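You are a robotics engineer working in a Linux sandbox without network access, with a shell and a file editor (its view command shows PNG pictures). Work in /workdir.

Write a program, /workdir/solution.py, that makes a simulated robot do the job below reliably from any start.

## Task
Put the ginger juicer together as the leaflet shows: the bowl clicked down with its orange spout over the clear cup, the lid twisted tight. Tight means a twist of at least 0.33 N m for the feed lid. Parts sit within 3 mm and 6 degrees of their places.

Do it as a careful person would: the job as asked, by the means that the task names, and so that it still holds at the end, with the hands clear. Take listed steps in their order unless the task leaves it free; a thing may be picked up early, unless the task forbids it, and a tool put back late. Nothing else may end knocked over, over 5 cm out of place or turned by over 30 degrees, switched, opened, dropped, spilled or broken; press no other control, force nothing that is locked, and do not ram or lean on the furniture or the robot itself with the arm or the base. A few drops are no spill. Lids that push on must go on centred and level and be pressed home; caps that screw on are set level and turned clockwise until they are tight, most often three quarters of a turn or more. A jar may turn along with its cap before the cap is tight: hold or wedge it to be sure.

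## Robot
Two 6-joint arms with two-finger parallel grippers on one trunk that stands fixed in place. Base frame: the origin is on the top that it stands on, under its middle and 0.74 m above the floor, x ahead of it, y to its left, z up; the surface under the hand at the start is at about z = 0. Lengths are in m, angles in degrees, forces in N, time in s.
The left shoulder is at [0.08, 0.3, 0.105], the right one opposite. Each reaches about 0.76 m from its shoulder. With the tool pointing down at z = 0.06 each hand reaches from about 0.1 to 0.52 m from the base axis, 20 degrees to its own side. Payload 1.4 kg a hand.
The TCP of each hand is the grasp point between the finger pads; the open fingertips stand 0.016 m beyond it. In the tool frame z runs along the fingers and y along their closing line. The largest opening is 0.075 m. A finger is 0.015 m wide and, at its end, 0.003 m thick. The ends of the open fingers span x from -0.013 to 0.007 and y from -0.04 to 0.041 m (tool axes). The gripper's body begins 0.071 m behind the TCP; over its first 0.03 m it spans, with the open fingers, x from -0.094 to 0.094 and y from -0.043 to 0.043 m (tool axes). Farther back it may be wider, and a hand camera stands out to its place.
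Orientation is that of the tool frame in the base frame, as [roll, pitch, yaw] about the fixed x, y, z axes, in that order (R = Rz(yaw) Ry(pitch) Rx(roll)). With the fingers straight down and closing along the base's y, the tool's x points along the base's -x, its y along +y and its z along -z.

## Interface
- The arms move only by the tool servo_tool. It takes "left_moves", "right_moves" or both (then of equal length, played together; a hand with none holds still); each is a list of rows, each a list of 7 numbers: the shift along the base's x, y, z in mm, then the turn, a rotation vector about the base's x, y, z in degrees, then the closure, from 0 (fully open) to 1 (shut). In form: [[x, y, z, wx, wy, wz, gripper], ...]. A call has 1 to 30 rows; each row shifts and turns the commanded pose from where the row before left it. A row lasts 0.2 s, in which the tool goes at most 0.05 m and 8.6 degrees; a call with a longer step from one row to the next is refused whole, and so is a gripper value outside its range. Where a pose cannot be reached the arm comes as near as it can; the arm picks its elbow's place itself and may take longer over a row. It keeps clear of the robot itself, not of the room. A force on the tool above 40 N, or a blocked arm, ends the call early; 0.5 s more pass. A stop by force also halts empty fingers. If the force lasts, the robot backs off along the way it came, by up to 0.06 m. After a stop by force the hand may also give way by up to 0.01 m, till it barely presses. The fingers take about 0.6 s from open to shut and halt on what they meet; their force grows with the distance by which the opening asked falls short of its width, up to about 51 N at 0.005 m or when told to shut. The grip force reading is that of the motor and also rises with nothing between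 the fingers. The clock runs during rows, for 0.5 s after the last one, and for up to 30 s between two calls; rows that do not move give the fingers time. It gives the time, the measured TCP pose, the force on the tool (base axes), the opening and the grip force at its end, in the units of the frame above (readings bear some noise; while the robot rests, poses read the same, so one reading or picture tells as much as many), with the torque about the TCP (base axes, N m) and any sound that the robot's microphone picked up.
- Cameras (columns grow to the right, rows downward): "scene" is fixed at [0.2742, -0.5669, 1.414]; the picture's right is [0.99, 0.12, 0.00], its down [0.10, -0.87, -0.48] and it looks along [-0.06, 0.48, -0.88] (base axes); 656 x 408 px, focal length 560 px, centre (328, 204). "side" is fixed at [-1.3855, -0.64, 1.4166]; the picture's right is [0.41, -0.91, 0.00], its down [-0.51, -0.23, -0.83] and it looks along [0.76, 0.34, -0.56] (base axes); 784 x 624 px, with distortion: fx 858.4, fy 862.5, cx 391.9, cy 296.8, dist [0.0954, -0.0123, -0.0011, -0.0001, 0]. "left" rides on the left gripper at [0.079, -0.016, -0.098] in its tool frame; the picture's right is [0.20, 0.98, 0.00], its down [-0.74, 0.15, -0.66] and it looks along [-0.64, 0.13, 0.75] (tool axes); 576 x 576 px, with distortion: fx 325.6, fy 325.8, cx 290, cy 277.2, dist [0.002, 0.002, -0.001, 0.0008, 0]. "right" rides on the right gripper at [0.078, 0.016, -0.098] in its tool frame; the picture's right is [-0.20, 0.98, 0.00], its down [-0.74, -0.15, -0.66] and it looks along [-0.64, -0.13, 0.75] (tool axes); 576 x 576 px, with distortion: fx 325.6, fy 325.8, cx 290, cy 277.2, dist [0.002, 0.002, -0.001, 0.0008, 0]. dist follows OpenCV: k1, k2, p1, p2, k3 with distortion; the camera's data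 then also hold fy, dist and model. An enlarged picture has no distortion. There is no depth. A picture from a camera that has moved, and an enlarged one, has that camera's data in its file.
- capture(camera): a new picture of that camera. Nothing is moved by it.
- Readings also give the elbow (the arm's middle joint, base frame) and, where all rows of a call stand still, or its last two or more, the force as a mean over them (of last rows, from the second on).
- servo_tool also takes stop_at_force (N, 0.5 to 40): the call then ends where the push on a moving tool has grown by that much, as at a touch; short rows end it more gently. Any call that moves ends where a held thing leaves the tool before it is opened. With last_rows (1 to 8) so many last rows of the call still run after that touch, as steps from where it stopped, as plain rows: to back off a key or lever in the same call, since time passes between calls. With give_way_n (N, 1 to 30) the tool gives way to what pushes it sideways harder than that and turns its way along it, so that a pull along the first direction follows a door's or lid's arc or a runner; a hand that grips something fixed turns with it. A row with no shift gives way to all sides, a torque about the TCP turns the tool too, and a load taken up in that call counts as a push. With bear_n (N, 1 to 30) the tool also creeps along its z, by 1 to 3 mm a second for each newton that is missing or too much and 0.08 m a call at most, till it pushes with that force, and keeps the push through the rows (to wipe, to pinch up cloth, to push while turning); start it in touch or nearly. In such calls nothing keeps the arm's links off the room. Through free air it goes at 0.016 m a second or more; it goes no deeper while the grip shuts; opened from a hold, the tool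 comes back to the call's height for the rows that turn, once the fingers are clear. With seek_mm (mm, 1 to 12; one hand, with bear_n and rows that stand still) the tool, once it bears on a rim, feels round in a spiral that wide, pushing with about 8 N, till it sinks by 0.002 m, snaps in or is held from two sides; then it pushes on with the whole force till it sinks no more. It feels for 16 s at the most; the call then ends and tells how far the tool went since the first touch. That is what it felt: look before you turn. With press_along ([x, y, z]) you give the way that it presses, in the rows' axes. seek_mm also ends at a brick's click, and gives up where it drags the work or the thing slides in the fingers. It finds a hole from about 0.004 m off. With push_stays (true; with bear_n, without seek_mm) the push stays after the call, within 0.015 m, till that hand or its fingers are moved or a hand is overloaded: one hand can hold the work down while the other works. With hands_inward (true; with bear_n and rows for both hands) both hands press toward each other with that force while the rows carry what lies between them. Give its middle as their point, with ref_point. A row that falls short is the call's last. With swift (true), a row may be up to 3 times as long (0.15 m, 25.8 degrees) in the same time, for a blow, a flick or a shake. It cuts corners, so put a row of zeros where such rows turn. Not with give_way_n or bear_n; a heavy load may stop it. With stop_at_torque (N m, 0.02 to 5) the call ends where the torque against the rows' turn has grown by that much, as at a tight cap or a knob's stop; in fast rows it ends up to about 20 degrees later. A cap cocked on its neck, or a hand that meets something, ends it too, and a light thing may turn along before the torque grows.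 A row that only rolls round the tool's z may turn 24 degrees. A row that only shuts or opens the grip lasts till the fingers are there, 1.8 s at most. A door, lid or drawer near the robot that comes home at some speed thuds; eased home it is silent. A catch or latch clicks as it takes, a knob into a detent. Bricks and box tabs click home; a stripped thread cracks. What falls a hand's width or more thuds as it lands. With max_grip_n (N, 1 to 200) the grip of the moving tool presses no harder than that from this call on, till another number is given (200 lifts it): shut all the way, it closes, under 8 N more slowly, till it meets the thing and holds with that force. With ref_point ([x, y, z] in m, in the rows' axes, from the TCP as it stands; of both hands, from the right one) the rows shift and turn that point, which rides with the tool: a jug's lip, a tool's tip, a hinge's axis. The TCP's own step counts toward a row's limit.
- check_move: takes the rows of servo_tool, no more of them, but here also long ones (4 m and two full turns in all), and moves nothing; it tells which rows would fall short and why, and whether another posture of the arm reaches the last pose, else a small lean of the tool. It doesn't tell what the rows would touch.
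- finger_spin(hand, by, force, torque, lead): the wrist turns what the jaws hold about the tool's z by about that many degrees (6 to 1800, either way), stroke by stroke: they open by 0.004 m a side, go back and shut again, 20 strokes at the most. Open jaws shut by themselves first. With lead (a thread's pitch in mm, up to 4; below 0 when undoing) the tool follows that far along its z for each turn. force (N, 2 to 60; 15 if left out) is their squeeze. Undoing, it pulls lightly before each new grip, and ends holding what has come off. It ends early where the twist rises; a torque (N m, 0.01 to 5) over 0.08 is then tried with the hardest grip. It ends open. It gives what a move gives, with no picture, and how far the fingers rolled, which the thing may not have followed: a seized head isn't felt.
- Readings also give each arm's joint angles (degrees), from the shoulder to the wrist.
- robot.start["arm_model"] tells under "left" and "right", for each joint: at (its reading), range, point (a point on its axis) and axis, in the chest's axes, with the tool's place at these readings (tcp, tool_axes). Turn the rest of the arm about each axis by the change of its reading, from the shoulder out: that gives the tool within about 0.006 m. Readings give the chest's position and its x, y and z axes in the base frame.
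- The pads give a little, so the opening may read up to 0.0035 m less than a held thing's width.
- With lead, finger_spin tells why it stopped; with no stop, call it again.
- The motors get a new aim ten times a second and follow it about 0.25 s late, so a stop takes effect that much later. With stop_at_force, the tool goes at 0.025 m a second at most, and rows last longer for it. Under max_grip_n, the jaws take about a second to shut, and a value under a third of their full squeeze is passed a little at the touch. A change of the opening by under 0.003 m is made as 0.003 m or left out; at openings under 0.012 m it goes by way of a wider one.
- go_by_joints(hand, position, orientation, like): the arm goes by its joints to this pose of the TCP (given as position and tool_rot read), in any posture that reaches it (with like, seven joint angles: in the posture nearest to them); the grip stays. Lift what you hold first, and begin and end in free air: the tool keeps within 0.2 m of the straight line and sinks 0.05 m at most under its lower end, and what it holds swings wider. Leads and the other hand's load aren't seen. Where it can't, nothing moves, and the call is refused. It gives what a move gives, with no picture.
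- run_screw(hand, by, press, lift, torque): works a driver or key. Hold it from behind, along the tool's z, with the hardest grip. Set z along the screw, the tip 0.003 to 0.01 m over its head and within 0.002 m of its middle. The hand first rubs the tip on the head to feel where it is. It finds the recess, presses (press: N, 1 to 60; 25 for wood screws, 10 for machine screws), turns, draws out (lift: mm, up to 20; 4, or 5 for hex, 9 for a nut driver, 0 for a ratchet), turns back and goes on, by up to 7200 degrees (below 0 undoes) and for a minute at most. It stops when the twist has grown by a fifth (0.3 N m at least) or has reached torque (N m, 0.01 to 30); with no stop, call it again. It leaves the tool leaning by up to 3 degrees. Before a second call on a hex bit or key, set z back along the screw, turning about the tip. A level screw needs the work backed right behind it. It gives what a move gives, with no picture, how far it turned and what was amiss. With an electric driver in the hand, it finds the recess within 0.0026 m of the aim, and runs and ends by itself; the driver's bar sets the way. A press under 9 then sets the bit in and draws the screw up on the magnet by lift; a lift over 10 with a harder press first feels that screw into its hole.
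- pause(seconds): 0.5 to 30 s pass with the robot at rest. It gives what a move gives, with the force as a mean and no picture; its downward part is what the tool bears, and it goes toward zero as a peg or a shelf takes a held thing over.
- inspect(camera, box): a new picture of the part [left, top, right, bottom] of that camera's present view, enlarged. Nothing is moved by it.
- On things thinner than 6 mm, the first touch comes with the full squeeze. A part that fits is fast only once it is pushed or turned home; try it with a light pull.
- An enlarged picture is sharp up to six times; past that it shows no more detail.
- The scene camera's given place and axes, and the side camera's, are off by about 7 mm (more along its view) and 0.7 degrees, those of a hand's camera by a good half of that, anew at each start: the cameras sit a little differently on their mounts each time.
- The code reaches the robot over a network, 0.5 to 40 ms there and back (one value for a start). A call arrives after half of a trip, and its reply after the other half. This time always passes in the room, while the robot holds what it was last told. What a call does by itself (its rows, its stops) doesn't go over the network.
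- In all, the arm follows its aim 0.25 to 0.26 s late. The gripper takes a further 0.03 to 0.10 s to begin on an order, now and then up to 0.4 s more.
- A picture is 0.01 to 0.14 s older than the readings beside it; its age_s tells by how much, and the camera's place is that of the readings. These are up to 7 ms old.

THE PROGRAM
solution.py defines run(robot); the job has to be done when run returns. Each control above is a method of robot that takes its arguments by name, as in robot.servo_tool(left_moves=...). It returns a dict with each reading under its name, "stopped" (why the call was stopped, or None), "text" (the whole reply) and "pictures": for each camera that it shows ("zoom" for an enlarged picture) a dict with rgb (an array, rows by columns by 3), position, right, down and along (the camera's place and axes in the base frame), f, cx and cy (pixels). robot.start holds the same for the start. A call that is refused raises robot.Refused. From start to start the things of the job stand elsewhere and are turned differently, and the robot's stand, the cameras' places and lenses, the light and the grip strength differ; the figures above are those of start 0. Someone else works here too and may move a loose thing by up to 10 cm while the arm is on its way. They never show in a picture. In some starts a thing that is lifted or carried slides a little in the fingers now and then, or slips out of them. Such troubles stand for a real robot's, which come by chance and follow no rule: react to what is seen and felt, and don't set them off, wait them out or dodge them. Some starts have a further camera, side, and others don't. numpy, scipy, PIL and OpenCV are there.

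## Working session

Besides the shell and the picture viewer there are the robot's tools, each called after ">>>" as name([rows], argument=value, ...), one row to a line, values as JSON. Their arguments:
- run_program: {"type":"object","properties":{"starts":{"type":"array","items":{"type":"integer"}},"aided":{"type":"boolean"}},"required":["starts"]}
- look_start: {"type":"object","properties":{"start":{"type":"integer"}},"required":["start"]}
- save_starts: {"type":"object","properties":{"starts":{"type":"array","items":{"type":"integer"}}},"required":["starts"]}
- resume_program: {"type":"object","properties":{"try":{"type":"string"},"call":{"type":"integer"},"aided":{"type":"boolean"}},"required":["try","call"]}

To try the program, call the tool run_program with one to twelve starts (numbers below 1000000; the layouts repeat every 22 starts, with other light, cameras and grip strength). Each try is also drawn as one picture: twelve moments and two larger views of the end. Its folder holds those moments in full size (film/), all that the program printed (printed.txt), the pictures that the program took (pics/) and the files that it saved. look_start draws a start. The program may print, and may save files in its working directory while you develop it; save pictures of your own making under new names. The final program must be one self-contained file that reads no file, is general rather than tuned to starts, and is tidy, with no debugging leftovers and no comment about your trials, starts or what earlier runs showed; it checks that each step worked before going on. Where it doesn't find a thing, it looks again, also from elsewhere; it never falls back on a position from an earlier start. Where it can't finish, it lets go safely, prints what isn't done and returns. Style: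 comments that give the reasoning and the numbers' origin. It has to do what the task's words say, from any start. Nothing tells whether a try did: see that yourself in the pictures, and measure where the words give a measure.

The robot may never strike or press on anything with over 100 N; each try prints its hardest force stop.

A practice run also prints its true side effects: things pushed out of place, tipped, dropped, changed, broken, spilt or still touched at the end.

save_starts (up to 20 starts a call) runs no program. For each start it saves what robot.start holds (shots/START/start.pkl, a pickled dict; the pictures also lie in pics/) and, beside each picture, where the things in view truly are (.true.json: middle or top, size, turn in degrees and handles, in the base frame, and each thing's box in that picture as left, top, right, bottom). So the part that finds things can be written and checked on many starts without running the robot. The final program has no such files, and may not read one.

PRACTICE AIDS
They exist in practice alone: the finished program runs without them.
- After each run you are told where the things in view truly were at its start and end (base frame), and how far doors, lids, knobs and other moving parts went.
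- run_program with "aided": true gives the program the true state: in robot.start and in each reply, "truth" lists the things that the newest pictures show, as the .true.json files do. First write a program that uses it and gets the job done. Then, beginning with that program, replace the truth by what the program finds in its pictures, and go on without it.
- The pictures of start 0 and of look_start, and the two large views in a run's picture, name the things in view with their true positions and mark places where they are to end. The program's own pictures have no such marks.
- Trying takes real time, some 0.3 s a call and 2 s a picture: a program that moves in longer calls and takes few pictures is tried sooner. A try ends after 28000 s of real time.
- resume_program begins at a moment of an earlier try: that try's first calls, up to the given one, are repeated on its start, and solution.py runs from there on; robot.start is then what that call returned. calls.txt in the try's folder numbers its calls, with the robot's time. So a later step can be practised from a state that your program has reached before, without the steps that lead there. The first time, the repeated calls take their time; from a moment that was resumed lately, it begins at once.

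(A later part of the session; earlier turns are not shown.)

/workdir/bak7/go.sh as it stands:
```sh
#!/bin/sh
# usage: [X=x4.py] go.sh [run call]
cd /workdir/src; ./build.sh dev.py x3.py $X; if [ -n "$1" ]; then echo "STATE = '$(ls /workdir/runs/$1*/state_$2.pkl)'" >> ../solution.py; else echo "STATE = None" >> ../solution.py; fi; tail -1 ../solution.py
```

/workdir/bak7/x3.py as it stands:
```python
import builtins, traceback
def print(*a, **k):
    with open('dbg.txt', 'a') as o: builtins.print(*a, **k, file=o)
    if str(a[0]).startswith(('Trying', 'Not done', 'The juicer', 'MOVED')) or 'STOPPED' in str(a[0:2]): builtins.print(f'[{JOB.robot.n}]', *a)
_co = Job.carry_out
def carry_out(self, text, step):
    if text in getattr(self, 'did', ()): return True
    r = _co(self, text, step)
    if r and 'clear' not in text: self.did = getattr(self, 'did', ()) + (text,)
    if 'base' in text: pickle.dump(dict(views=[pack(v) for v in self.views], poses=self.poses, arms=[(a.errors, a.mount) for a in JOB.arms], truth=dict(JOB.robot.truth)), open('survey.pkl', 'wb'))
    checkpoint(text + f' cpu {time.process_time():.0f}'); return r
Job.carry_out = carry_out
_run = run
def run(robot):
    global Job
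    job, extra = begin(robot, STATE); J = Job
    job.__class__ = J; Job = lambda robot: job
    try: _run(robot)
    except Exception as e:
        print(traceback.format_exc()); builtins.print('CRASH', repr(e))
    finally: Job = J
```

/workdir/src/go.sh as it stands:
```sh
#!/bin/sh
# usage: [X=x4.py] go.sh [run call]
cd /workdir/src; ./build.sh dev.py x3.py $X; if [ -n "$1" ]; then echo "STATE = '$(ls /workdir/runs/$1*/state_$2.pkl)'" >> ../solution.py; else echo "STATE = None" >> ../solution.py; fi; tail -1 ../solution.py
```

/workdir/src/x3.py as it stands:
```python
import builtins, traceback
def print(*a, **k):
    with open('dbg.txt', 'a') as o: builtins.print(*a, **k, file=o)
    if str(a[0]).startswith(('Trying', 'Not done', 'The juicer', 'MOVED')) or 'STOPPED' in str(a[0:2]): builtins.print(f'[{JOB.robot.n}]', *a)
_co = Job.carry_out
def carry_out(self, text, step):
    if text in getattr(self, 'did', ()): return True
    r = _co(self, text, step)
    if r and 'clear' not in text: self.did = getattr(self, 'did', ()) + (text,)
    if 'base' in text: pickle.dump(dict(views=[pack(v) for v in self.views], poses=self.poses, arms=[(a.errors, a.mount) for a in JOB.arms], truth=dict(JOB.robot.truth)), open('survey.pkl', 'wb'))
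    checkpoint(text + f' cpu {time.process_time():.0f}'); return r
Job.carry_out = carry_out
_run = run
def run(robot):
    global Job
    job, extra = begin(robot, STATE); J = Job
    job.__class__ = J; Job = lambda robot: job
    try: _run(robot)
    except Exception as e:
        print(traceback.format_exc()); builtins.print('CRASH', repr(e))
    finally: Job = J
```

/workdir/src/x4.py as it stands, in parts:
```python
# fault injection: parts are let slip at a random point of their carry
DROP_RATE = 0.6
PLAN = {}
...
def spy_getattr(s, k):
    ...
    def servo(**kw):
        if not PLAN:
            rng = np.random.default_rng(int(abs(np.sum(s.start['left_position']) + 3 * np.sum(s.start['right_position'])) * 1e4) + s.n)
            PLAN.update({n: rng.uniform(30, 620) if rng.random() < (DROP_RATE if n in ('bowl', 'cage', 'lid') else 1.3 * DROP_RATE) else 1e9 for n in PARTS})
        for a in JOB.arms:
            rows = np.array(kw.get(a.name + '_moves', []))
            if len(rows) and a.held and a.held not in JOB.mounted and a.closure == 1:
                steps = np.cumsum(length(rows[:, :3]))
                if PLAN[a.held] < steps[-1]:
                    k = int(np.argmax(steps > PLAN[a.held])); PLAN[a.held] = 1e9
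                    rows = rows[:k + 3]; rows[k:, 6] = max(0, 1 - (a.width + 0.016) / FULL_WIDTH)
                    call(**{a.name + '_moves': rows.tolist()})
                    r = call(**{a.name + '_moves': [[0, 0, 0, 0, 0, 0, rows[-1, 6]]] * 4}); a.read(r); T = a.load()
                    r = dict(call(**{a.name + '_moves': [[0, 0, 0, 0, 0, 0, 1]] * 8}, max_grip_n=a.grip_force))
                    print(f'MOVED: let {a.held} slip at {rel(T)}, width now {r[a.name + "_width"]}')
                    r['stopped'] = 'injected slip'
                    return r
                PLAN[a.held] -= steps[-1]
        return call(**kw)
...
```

>>> run_program(starts=[104,107,92,93,94,95], aided=true)

```text
start 104: the program ran to its end; ended at 1246 s after 580 calls; force stops 0; side effects: none; picture: runs/040_start104/film.png
truly, at the start (base frame, m): pulp cup middle [0.138, -0.165, 0.04], turned 105.0 degrees; juice cup middle [0.166, -0.01, 0.04], turned 165.0 degrees; wiper cage middle [0.203, 0.239, 0.035], turned 161.0 degrees; cone strainer middle [0.234, -0.375, 0.04], turned 7.0 degrees; juicer auger middle [0.46, -0.168, 0.041], turned -87.0 degrees; juicer pusher middle [0.154, 0.095, 0.042], turned -126.0 degrees; juicer bowl middle [0.375, 0.249, 0.033], turned -96.0 degrees; feed lid middle [0.426, -0.387, 0.05], turned 85.0 degrees; juicer base middle [0.33, -0.055, 0.076], turned -90.0 degrees; drip pan middle [0.281, -0.596, 0.015], turned -65.0 degrees; juicer leaflet middle [0.61, -0.021, 0.133], turned -89.0 degrees; cross bar middle [0.44, -0.62, 0.012], turned -87.0 degrees; walnut tray middle [0.22, 0.6, 0.014], turned -90.0 degrees
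truly, at the end (base frame, m): pulp cup middle [0.33, 0.052, 0.052], turned 102.0 degrees; juice cup middle [0.331, -0.164, 0.052], turned -177.0 degrees; wiper cage middle [0.33, -0.054, 0.155], turned 90.0 degrees; cone strainer middle [0.33, -0.055, 0.16], turned 36.0 degrees; juicer auger middle [0.33, -0.054, 0.165], turned -91.0 degrees; juicer pusher middle [0.331, -0.055, 0.258], turned 154.0 degrees; juicer bowl middle [0.33, -0.054, 0.148], turned -90.0 degrees; feed lid middle [0.33, -0.055, 0.221], turned 23.0 degrees; drip pan middle [0.281, -0.596, 0.015], turned -65.0 degrees; walnut tray middle [0.22, 0.6, 0.014], turned -90.0 degrees; cross bar middle [0.44, -0.62, 0.012], turned -87.0 degrees; honey press frame middle [0.33, -0.805, 0.08], turned -90.0 degrees; spindle rest middle [0.462, -0.835, 0.02], turned -90.0 degrees; honey press leaflet middle [0.619, -0.805, 0.133], turned -90.0 degrees
[310]   [310] STOPPED stopped in row 8 (right hand): the held thing left the tool; the commanded pose is now the measured one
[311] Trying to set the strainer in its place: the right arm was stopped: stopped in row 8 (right hand): the held thing left the tool; the commanded pose is now the measured one.
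[324] MOVED:   [324] find strainer in 3 views: (46.3,-200.8,27.1) lean(43.7,33.5) yaw 134.2 | true[324] (78,-178,-23..102) tilt 74 yaw 157
[340] MOVED auger between 339 and 340: [0.46, -0.169, 0.041] -> [0.464, -0.164, 0.041] tilt 0 mounted False
[580] The juicer is put together.

start 107: the program ran to its end; ended at 1191 s after 557 calls; force stops 0; side effects: none; picture: runs/040_start107/film.png
truly, at the start (base frame, m): pulp cup middle [0.18, -0.128, 0.04], turned 16.0 degrees; juice cup middle [0.061, -0.117, 0.04], turned -18.0 degrees; wiper cage middle [0.103, 0.129, 0.035], turned 141.0 degrees; cone strainer middle [0.255, -0.326, 0.04], turned 37.0 degrees; juicer auger middle [0.466, -0.216, 0.041], turned -80.0 degrees; juicer pusher middle [0.142, -0.011, 0.042], turned 155.0 degrees; juicer bowl middle [0.411, 0.171, 0.033], turned -90.0 degrees; feed lid middle [0.436, -0.401, 0.05], turned 4.0 degrees; juicer base middle [0.33, -0.055, 0.076], turned -90.0 degrees; juicer leaflet middle [0.619, -0.055, 0.133], turned -90.0 degrees; drip pan middle [0.281, -0.596, 0.015], turned -65.0 degrees; cross bar middle [0.44, -0.62, 0.012], turned -87.0 degrees; walnut tray middle [0.22, 0.6, 0.014], turned -90.0 degrees
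truly, at the end (base frame, m): pulp cup middle [0.329, 0.053, 0.052], turned 47.0 degrees; juice cup middle [0.33, -0.164, 0.052], turned 32.0 degrees; wiper cage middle [0.329, -0.055, 0.155], turned 57.0 degrees; cone strainer middle [0.331, -0.056, 0.16], turned 119.0 degrees; juicer auger middle [0.33, -0.055, 0.165], turned -87.0 degrees; juicer pusher middle [0.329, -0.054, 0.258], turned -163.0 degrees; juicer bowl middle [0.33, -0.054, 0.148], turned -91.0 degrees; feed lid middle [0.33, -0.055, 0.221], turned -56.0 degrees; drip pan middle [0.281, -0.596, 0.015], turned -65.0 degrees; walnut tray middle [0.22, 0.6, 0.014], turned -90.0 degrees; cross bar middle [0.44, -0.62, 0.012], turned -87.0 degrees; honey press frame middle [0.33, -0.805, 0.08], turned -90.0 degrees; spindle rest middle [0.462, -0.835, 0.02], turned -90.0 degrees; honey press leaflet middle [0.619, -0.805, 0.133], turned -90.0 degrees
[87] MOVED juice cup between 86 and 87: [0.061, -0.117, 0.04] -> [0.115, -0.122, 0.04] tilt 0 mounted False
[89] Trying to set the juice cup in its place: the juice cup is no longer where it was.
[111] MOVED:   [111] find juice cup in 4 views: (-216.4,-67.8,-0.0) lean(0.0,-0.0) yaw 89.4 | true[111] (-215,-67,0..80) tilt 0 yaw 73
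[557] The juicer is put together.

start 92: the program ran to its end; ended at 1314 s after 629 calls; force stops 0; side effects: none; picture: runs/040_start92/film.png
truly, at the start (base frame, m): pulp cup middle [0.085, 0.084, 0.04], turned 106.0 degrees; juice cup middle [0.182, 0.33, 0.04], turned 80.0 degrees; wiper cage middle [0.2, 0.452, 0.035], turned 97.0 degrees; cone strainer middle [0.171, -0.132, 0.04], turned 104.0 degrees; juicer auger middle [0.463, 0.098, 0.041], turned 83.0 degrees; juicer pusher middle [0.183, 0.23, 0.042], turned 10.0 degrees; juicer bowl middle [0.429, 0.387, 0.033], turned -81.0 degrees; feed lid middle [0.383, -0.116, 0.05], turned 117.0 degrees; juicer base middle [0.33, 0.145, 0.076], turned -90.0 degrees; cross bar middle [0.44, -0.42, 0.012], turned -87.0 degrees; drip pan middle [0.281, -0.396, 0.015], turned -65.0 degrees; juicer leaflet middle [0.619, 0.145, 0.133], turned -90.0 degrees; honey press frame middle [0.33, -0.605, 0.08], turned -90.0 degrees; spindle rest middle [0.462, -0.635, 0.02], turned -90.0 degrees; honey press leaflet middle [0.619, -0.605, 0.133], turned -90.0 degrees
truly, at the end (base frame, m): pulp cup middle [0.331, 0.252, 0.052], turned 90.0 degrees; juice cup middle [0.329, 0.037, 0.052], turned -78.0 degrees; wiper cage middle [0.331, 0.146, 0.155], turned -14.0 degrees; cone strainer middle [0.33, 0.145, 0.16], turned 150.0 degrees; juicer auger middle [0.33, 0.145, 0.165], turned 149.0 degrees; juicer pusher middle [0.33, 0.146, 0.258], turned -89.0 degrees; juicer bowl middle [0.33, 0.146, 0.148], turned -90.0 degrees; feed lid middle [0.33, 0.145, 0.221], turned -2.0 degrees; honey press frame middle [0.33, -0.605, 0.08], turned -90.0 degrees; spindle rest middle [0.462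, -0.635, 0.02], turned -90.0 degrees; comb basket middle [0.3, -0.81, 0.04], turned -90.0 degrees; walnut tray middle [0.22, 0.8, 0.014], turned -90.0 degrees; pressing plate middle [0.43, -0.805, 0.024], turned -90.0 degrees; drip pan middle [0.281, -0.396, 0.015], turned -65.0 degrees; cross bar middle [0.44, -0.42, 0.012], turned -87.0 degrees; honey press leaflet middle [0.619, -0.605, 0.133], turned -90.0 degrees
[216] MOVED bowl between 215 and 216: [0.429, 0.387, 0.033] -> [0.411, 0.448, 0.033] tilt 0 mounted False
[218] Trying to set the bowl in its place: the bowl is no longer where it was.
[237] MOVED:   [237] find bowl in 4 views: (80.5,302.5,1.5) lean(-0.0,0.0) yaw 4.3 | true[237] (81,303,0..66) tilt 0 yaw 6
[629] The juicer is put together.

start 93: the program ran to its end; ended at 1103 s after 521 calls; force stops 0; side effects: none; picture: runs/040_start93/film.png
truly, at the start (base frame, m): pulp cup middle [0.157, -0.205, 0.04], turned 40.0 degrees; juice cup middle [0.136, -0.051, 0.04], turned -126.0 degrees; wiper cage middle [0.126, 0.155, 0.035], turned 133.0 degrees; cone strainer middle [0.209, -0.314, 0.04], turned -83.0 degrees; juicer auger middle [0.463, -0.031, 0.041], turned 9.0 degrees; juicer pusher middle [0.127, 0.036, 0.042], turned -6.0 degrees; juicer bowl middle [0.388, 0.182, 0.033], turned -87.0 degrees; feed lid middle [0.409, -0.356, 0.05], turned 129.0 degrees; juicer base middle [0.33, -0.055, 0.076], turned -90.0 degrees; juicer leaflet middle [0.619, -0.055, 0.133], turned -90.0 degrees; drip pan middle [0.281, -0.596, 0.015], turned -65.0 degrees; cross bar middle [0.44, -0.62, 0.012], turned -87.0 degrees; walnut tray middle [0.22, 0.6, 0.014], turned -90.0 degrees
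truly, at the end (base frame, m): pulp cup middle [0.331, 0.053, 0.052], turned 59.0 degrees; juice cup middle [0.329, -0.162, 0.052], turned -107.0 degrees; wiper cage middle [0.331, -0.055, 0.155], turned 68.0 degrees; cone strainer middle [0.33, -0.054, 0.16], turned -7.0 degrees; juicer auger middle [0.33, -0.055, 0.165], turned 32.0 degrees; juicer pusher middle [0.329, -0.054, 0.258], turned 52.0 degrees; juicer bowl middle [0.33, -0.054, 0.148], turned -91.0 degrees; feed lid middle [0.33, -0.055, 0.221], turned 78.0 degrees; drip pan middle [0.281, -0.596, 0.015], turned -65.0 degrees; walnut tray middle [0.22, 0.6, 0.014], turned -90.0 degrees; cross bar middle [0.44, -0.62, 0.012], turned -87.0 degrees; honey press frame middle [0.33, -0.805, 0.08], turned -90.0 degrees; spindle rest middle [0.462, -0.835, 0.02], turned -90.0 degrees; honey press leaflet middle [0.619, -0.805, 0.133], turned -90.0 degrees
[521] The juicer is put together.

start 94: the program ran to its end; ended at 1113 s after 530 calls; force stops 0; side effects: none; picture: runs/040_start94/film.png
truly, at the start (base frame, m): pulp cup middle [0.121, -0.072, 0.04], turned -20.0 degrees; juice cup middle [0.138, 0.191, 0.04], turned 160.0 degrees; wiper cage middle [0.223, 0.421, 0.035], turned 130.0 degrees; cone strainer middle [0.18, -0.184, 0.04], turned -171.0 degrees; juicer auger middle [0.463, 0.094, 0.041], turned -11.0 degrees; juicer pusher middle [0.164, 0.037, 0.042], turned 45.0 degrees; juicer bowl middle [0.406, 0.403, 0.033], turned -70.0 degrees; feed lid middle [0.431, -0.115, 0.05], turned 82.0 degrees; juicer base middle [0.33, 0.145, 0.076], turned -90.0 degrees; cross bar middle [0.44, -0.42, 0.012], turned -87.0 degrees; drip pan middle [0.281, -0.396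, 0.015], turned -65.0 degrees; juicer leaflet middle [0.619, 0.145, 0.133], turned -90.0 degrees; honey press frame middle [0.33, -0.605, 0.08], turned -90.0 degrees; spindle rest middle [0.462, -0.635, 0.02], turned -90.0 degrees; honey press leaflet middle [0.619, -0.605, 0.133], turned -90.0 degrees
truly, at the end (base frame, m): pulp cup middle [0.33, 0.253, 0.052], turned 0.0 degrees; juice cup middle [0.329, 0.037, 0.052], turned 150.0 degrees; wiper cage middle [0.33, 0.146, 0.155], turned 37.0 degrees; cone strainer middle [0.33, 0.146, 0.16], turned -121.0 degrees; juicer auger middle [0.33, 0.145, 0.165], turned 32.0 degrees; juicer pusher middle [0.33, 0.146, 0.258], turned 115.0 degrees; juicer bowl middle [0.33, 0.146, 0.148], turned -91.0 degrees; feed lid middle [0.33, 0.145, 0.221], turned -12.0 degrees; honey press frame middle [0.33, -0.605, 0.08], turned -90.0 degrees; spindle rest middle [0.462, -0.635, 0.02], turned -90.0 degrees; comb basket middle [0.3, -0.81, 0.04], turned -90.0 degrees; drip pan middle [0.281, -0.396, 0.015], turned -65.0 degrees; cross bar middle [0.44, -0.42, 0.012], turned -87.0 degrees; walnut tray middle [0.22, 0.8, 0.014], turned -90.0 degrees; pressing plate middle [0.43, -0.805, 0.024], turned -90.0 degrees; honey press leaflet middle [0.619, -0.605, 0.133], turned -90.0 degrees
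[530] The juicer is put together.

start 95: the program ran to its end; ended at 1300 s after 635 calls; force stops 0; side effects: none; picture: runs/040_start95/film.png
truly, at the start (base frame, m): pulp cup middle [0.187, -0.156, 0.04], turned -173.0 degrees; juice cup middle [0.221, 0.256, 0.04], turned 29.0 degrees; wiper cage middle [0.128, 0.095, 0.035], turned -100.0 degrees; cone strainer middle [0.081, -0.146, 0.04], turned -108.0 degrees; juicer auger middle [0.463, -0.03, 0.041], turned 84.0 degrees; juicer pusher middle [0.47, 0.142, 0.042], turned -133.0 degrees; juicer bowl middle [0.408, 0.322, 0.033], turned 99.0 degrees; feed lid middle [0.407, -0.287, 0.05], turned 155.0 degrees; drip pan middle [0.281, -0.496, 0.015], turned -65.0 degrees; cross bar middle [0.44, -0.52, 0.012], turned -87.0 degrees; juicer base middle [0.33, 0.045, 0.076], turned -90.0 degrees; juicer leaflet middle [0.619, 0.045, 0.133], turned -90.0 degrees; honey press frame middle [0.33, -0.705, 0.08], turned -90.0 degrees
truly, at the end (base frame, m): pulp cup middle [0.33, 0.153, 0.052], turned -123.0 degrees; juice cup middle [0.33, -0.064, 0.052], turned 7.0 degrees; wiper cage middle [0.329, 0.045, 0.155], turned -125.0 degrees; cone strainer middle [0.329, 0.045, 0.16], turned -32.0 degrees; juicer auger middle [0.33, 0.045, 0.165], turned 88.0 degrees; juicer pusher middle [0.33, 0.046, 0.258], turned -125.0 degrees; juicer bowl middle [0.33, 0.046, 0.148], turned -91.0 degrees; feed lid middle [0.33, 0.045, 0.221], turned 104.0 degrees; honey press frame middle [0.33, -0.705, 0.08], turned -90.0 degrees; drip pan middle [0.281, -0.496, 0.015], turned -65.0 degrees; cross bar middle [0.44, -0.52, 0.012], turned -87.0 degrees; walnut tray middle [0.22, 0.7,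 0.014], turned -90.0 degrees; spindle rest middle [0.462, -0.735, 0.02], turned -90.0 degrees; honey press leaflet middle [0.619, -0.705, 0.133], turned -90.0 degrees; comb basket middle [0.3, -0.91, 0.04], turned -90.0 degrees; pressing plate middle [0.43, -0.905, 0.024], turned -90.0 degrees
[635] The juicer is put together.
```

```bash
cd /workdir/runs; sed -n '/left the tool/,/checkpoint set the strainer/p' 040_start104/dbg.txt | cut -c1-200; cat ../src/rep.sh; ../src/rep.sh 040* | cut -c1-220 | tail -60
```

```text
  [310] STOPPED stopped in row 8 (right hand): the held thing left the tool; the commanded pose is now the measured one
  [310] heard: thud
Trying to set the strainer in its place: the right arm was stopped: stopped in row 8 (right hand): the held thing left the tool; the commanded pose is now the measured one.
MOVED:   [324] find strainer in 3 views: (46.3,-200.8,27.1) lean(43.7,33.5) yaw 134.2 | true[324] (78,-178,-23..102) tilt 74 yaw 157
PLAN strainer left 60 None
  [331] look_again strainer (46.5,-201.9,27.1) lean(43.6,33.5) yaw 134.1 sup 0.57/1.0 moved 1.1mm 0.3d  | true[331] (78,-178,-23..102) tilt 74 yaw 157
  [331] look_again auger (128.5,-113.9,0.1) lean(0.0,0.1) yaw 89.5 sup 0.39/0.9 moved 2.5mm 0.1d  | true[331] (130,-113,0..82) tilt 0 yaw 3
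  [331] look_again lid (94.8,-331.7,1.9) lean(-0.1,0.1) yaw 89.5 sup 0.80/0.7 moved 2.2mm 0.1d  | true[331] (96,-332,0..100) tilt 0 yaw 175
  [337] reach strainer (50.1,-201.1,30.9) lean(43.3,33.9) yaw 134.2 sup 0.52/0.9 moved 5.2mm 0.5d  | true[337] (78,-178,-23..102) tilt 74 yaw 157
MOVED auger between 339 and 340: [0.46, -0.169, 0.041] -> [0.464, -0.164, 0.041] tilt 0 mounted False
  [342] watch strainer (52.0,-199.8,103.0) lean(43.1,33.0) yaw 128.1 sup 0.58/0.9 moved 5.6mm 2.5d  | true[342] (82,-176,52..176) tilt 72 yaw 147
  [342] watch strainer (52.0,-199.8,103.1) lean(43.1,33.0) yaw 128.1 sup 0.58/0.9 moved 7.8mm 2.6d  | true[342] (82,-176,52..176) tilt 72 yaw 147
  [349] watch strainer (0.0,-1.6,222.7) lean(-1.3,0.1) yaw 119.7 sup 0.76/0.9 moved 0.4mm 0.5d  | true[349] (-2,-2,220..301) tilt 1 yaw 126
  [354] watch strainer (-3.9,-4.6,168.7) lean(0.4,0.1) yaw 120.1 sup 0.66/1.7 moved 4.9mm 0.9d base:0.39/0.5 bowl:0.40/1.3 cage:0.52/1.5 | true[354] (-4,-4,168..249) tilt 0 yaw 126
  [359] watch strainer (-0.9,-2.4,155.0) lean(-0.7,0.1) yaw 119.7 sup 0.56/1.8 moved 0.3mm 0.2d base:0.40/0.5 bowl:0.41/1.5 cage:0.49/1.6 | true[359] (-1,-2,154..236) tilt 1 yaw 125
  [359] watch strainer (17.4,-14.1,166.7) lean(-12.1,5.0) yaw 121.4 sup 0.23/1.6 moved 9.3mm 5.8d base:0.37/0.6 bowl:0.38/1.5 cage:0.45/1.6 | true[359] (-1,-2,154..236) tilt 1 yaw 125
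  [365] watch strainer (0.2,-0.9,155.2) lean(-0.4,0.5) yaw 120.2 sup 0.57/1.8 moved 0.3mm 0.1d base:0.40/0.5 bowl:0.42/1.5 cage:0.48/1.6 | true[365] (0,0,155..236) tilt 1 yaw 126
  [365] watch strainer (20.9,-13.1,167.2) lean(-12.0,4.8) yaw 122.0 sup 0.23/1.6 moved 8.3mm 5.8d base:0.36/0.6 bowl:0.38/1.5 cage:0.46/1.7 | true[365] (0,0,155..236) tilt 1 yaw 126
GATE strainer 1 1.7
  [370] watch strainer (-0.5,0.5,145.4) lean(-0.1,-0.1) yaw 120.2 sup 0.49/1.8 moved 0.1mm 0.1d base:0.38/0.5 bowl:0.37/1.6 cage:0.50/1.7 | true[370] (-1,1,145..225) tilt 0 yaw 126
  [375] watch strainer (0.1,-0.6,130.0) lean(-0.0,0.2) yaw 120.2 sup 0.38/1.8 moved 0.4mm 0.0d base:0.45/0.5 bowl:0.43/1.8 cage:0.52/1.8 | true[375] (0,0,130..210) tilt 0 yaw 126
GATE strainer 0 0.0
  [381] sits strainer (0.0,-0.8,119.7) lean(-0.1,0.2) yaw 120.0 sup 0.58/1.9 moved 0.9mm 0.2d base:0.45/0.4 bowl:0.47/1.4 cage:0.53/1.5 | true[381] (0,0,120..200) tilt 0 yaw 126
  [381] sits strainer (-4.1,2.2,123.0) lean(3.7,-2.7) yaw 120.2 sup 0.26/1.9 moved 8.6mm 4.8d base:0.45/0.4 bowl:0.49/1.4 cage:0.52/1.5 | true[381] (0,0,120..200) tilt 0 yaw 126
SITS strainer 0.5911161546443665 -0.34098578502197996 0.17769692715377577 0.5823839692001004
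== checkpoint set the strainer in its place cpu 222: call 381
#!/bin/sh
# short report of run dirs
cd /workdir/runs; for d in "$@"; do echo "== $d"; grep -v "^  \[" $d/dbg.txt | grep -v "^TWIST\|^HEX e\|^| true" | awk '{printf "%s; ", $0}' | sed -E 's/([0-9]\.[0-9])[0-9]+/\1/g; s/== checkpoint [^:]*: call ([0-9]+);/\n[\1]/g; s/(GATE|SITS|PLAN) (juice cup|pulp cup|bowl|cage|strainer|auger|pusher|lid)/\1 \2/g; s/GATE [a-z ]+/G/g; s/SITS [a-z ]+/S /g; s/ None//g; s/PLAN //g; s/\[[- 0-9.]+\] ;//g' | tr -d '\n' | cut -c1-1500; echo; done
== 040_start104
[74] juice cup right 50; G1 3.0; S 1.5 0.2 0.5 0.5; [125] pulp cup left 50; G1 0.4; S 1.0 -0.6 0.6 0.4; [176] bowl left 30; G1 -1.8; G0 -0.2; S 0.4 1.0 0.2 0.4; [231] PUSH 15  PUSH 24 [-2.2 -1.1 21. ] heard: snap; [243] 

== 040_start107
[75] juice cup right 30; MOVED juice cup between 86 and 87: [0.0, -0.1, 0.0] -> [0.1, -0.1, 0.0] tilt 0 mounted False; Trying to set the juice cup in its place: the juice cup is no longer where it was.; juice cup right 3

== 040_start92
[73] juice cup left 15 [0.1 0.0]; juice cup right 50; G1 1.9; S 0.3 -0.1 0.2 0.5; [147] pulp cup left 45; G2 0.6; S 1.7 -0.3 1.0 0.4; [204] bowl left 25; MOVED bowl between 215 and 216: [0.4, 0.3, 0.0] -> [0.4, 0.4, 0.0]

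== 040_start93
[74] juice cup right 35; G0 0.8; S 0.9 0.1 0.0 0.6; [115] pulp cup left 50; G1 0.6; S 0.8 -0.7 0.9 0.5; [165] bowl left 35; G0 -2.4; G0 -0.4; S 0.3 0.9 0.2 0.4; [214] PUSH 15  PUSH 24 [-2.  -2.9 20.2] heard: snap; [226] 

== 040_start94
[73] juice cup right 50; G1 1.5; S 0.7 -0.0 0.2 0.7; [122] pulp cup left 35; G0 -0.1; S 0.6 -0.1 0.2 0.4; [168] bowl left 30; G0 0.0; G0 0.1; S 0.5 1.1 0.1 0.5; [219] PUSH 15  PUSH 24 [-0.4 -0.4 25.1] heard: snap; [232] 

== 040_start95
[72] juice cup right 55; G1 1.3; S 1.4 -0.0 0.2 0.6; [122] pulp cup left 50; G1 1.0; S 1.8 0.3 6.2 0.3; pulp cup left 50; G0 0.4; S 0.7 -0.9 1.7 0.4; [215] bowl left 30 [0.3  0.3]; bowl left 30; G1 -1.5; G1 -1.2; S 0.4 1
```

```bash
cd /workdir/src; sed -i 's/^DROP_RATE = 0.6/DROP_RATE = 0.4/; s/rng.uniform(30, 620)/rng.uniform(60, 420)/' x4.py; X=x4.py ./go.sh
```

```text
STATE = None
```

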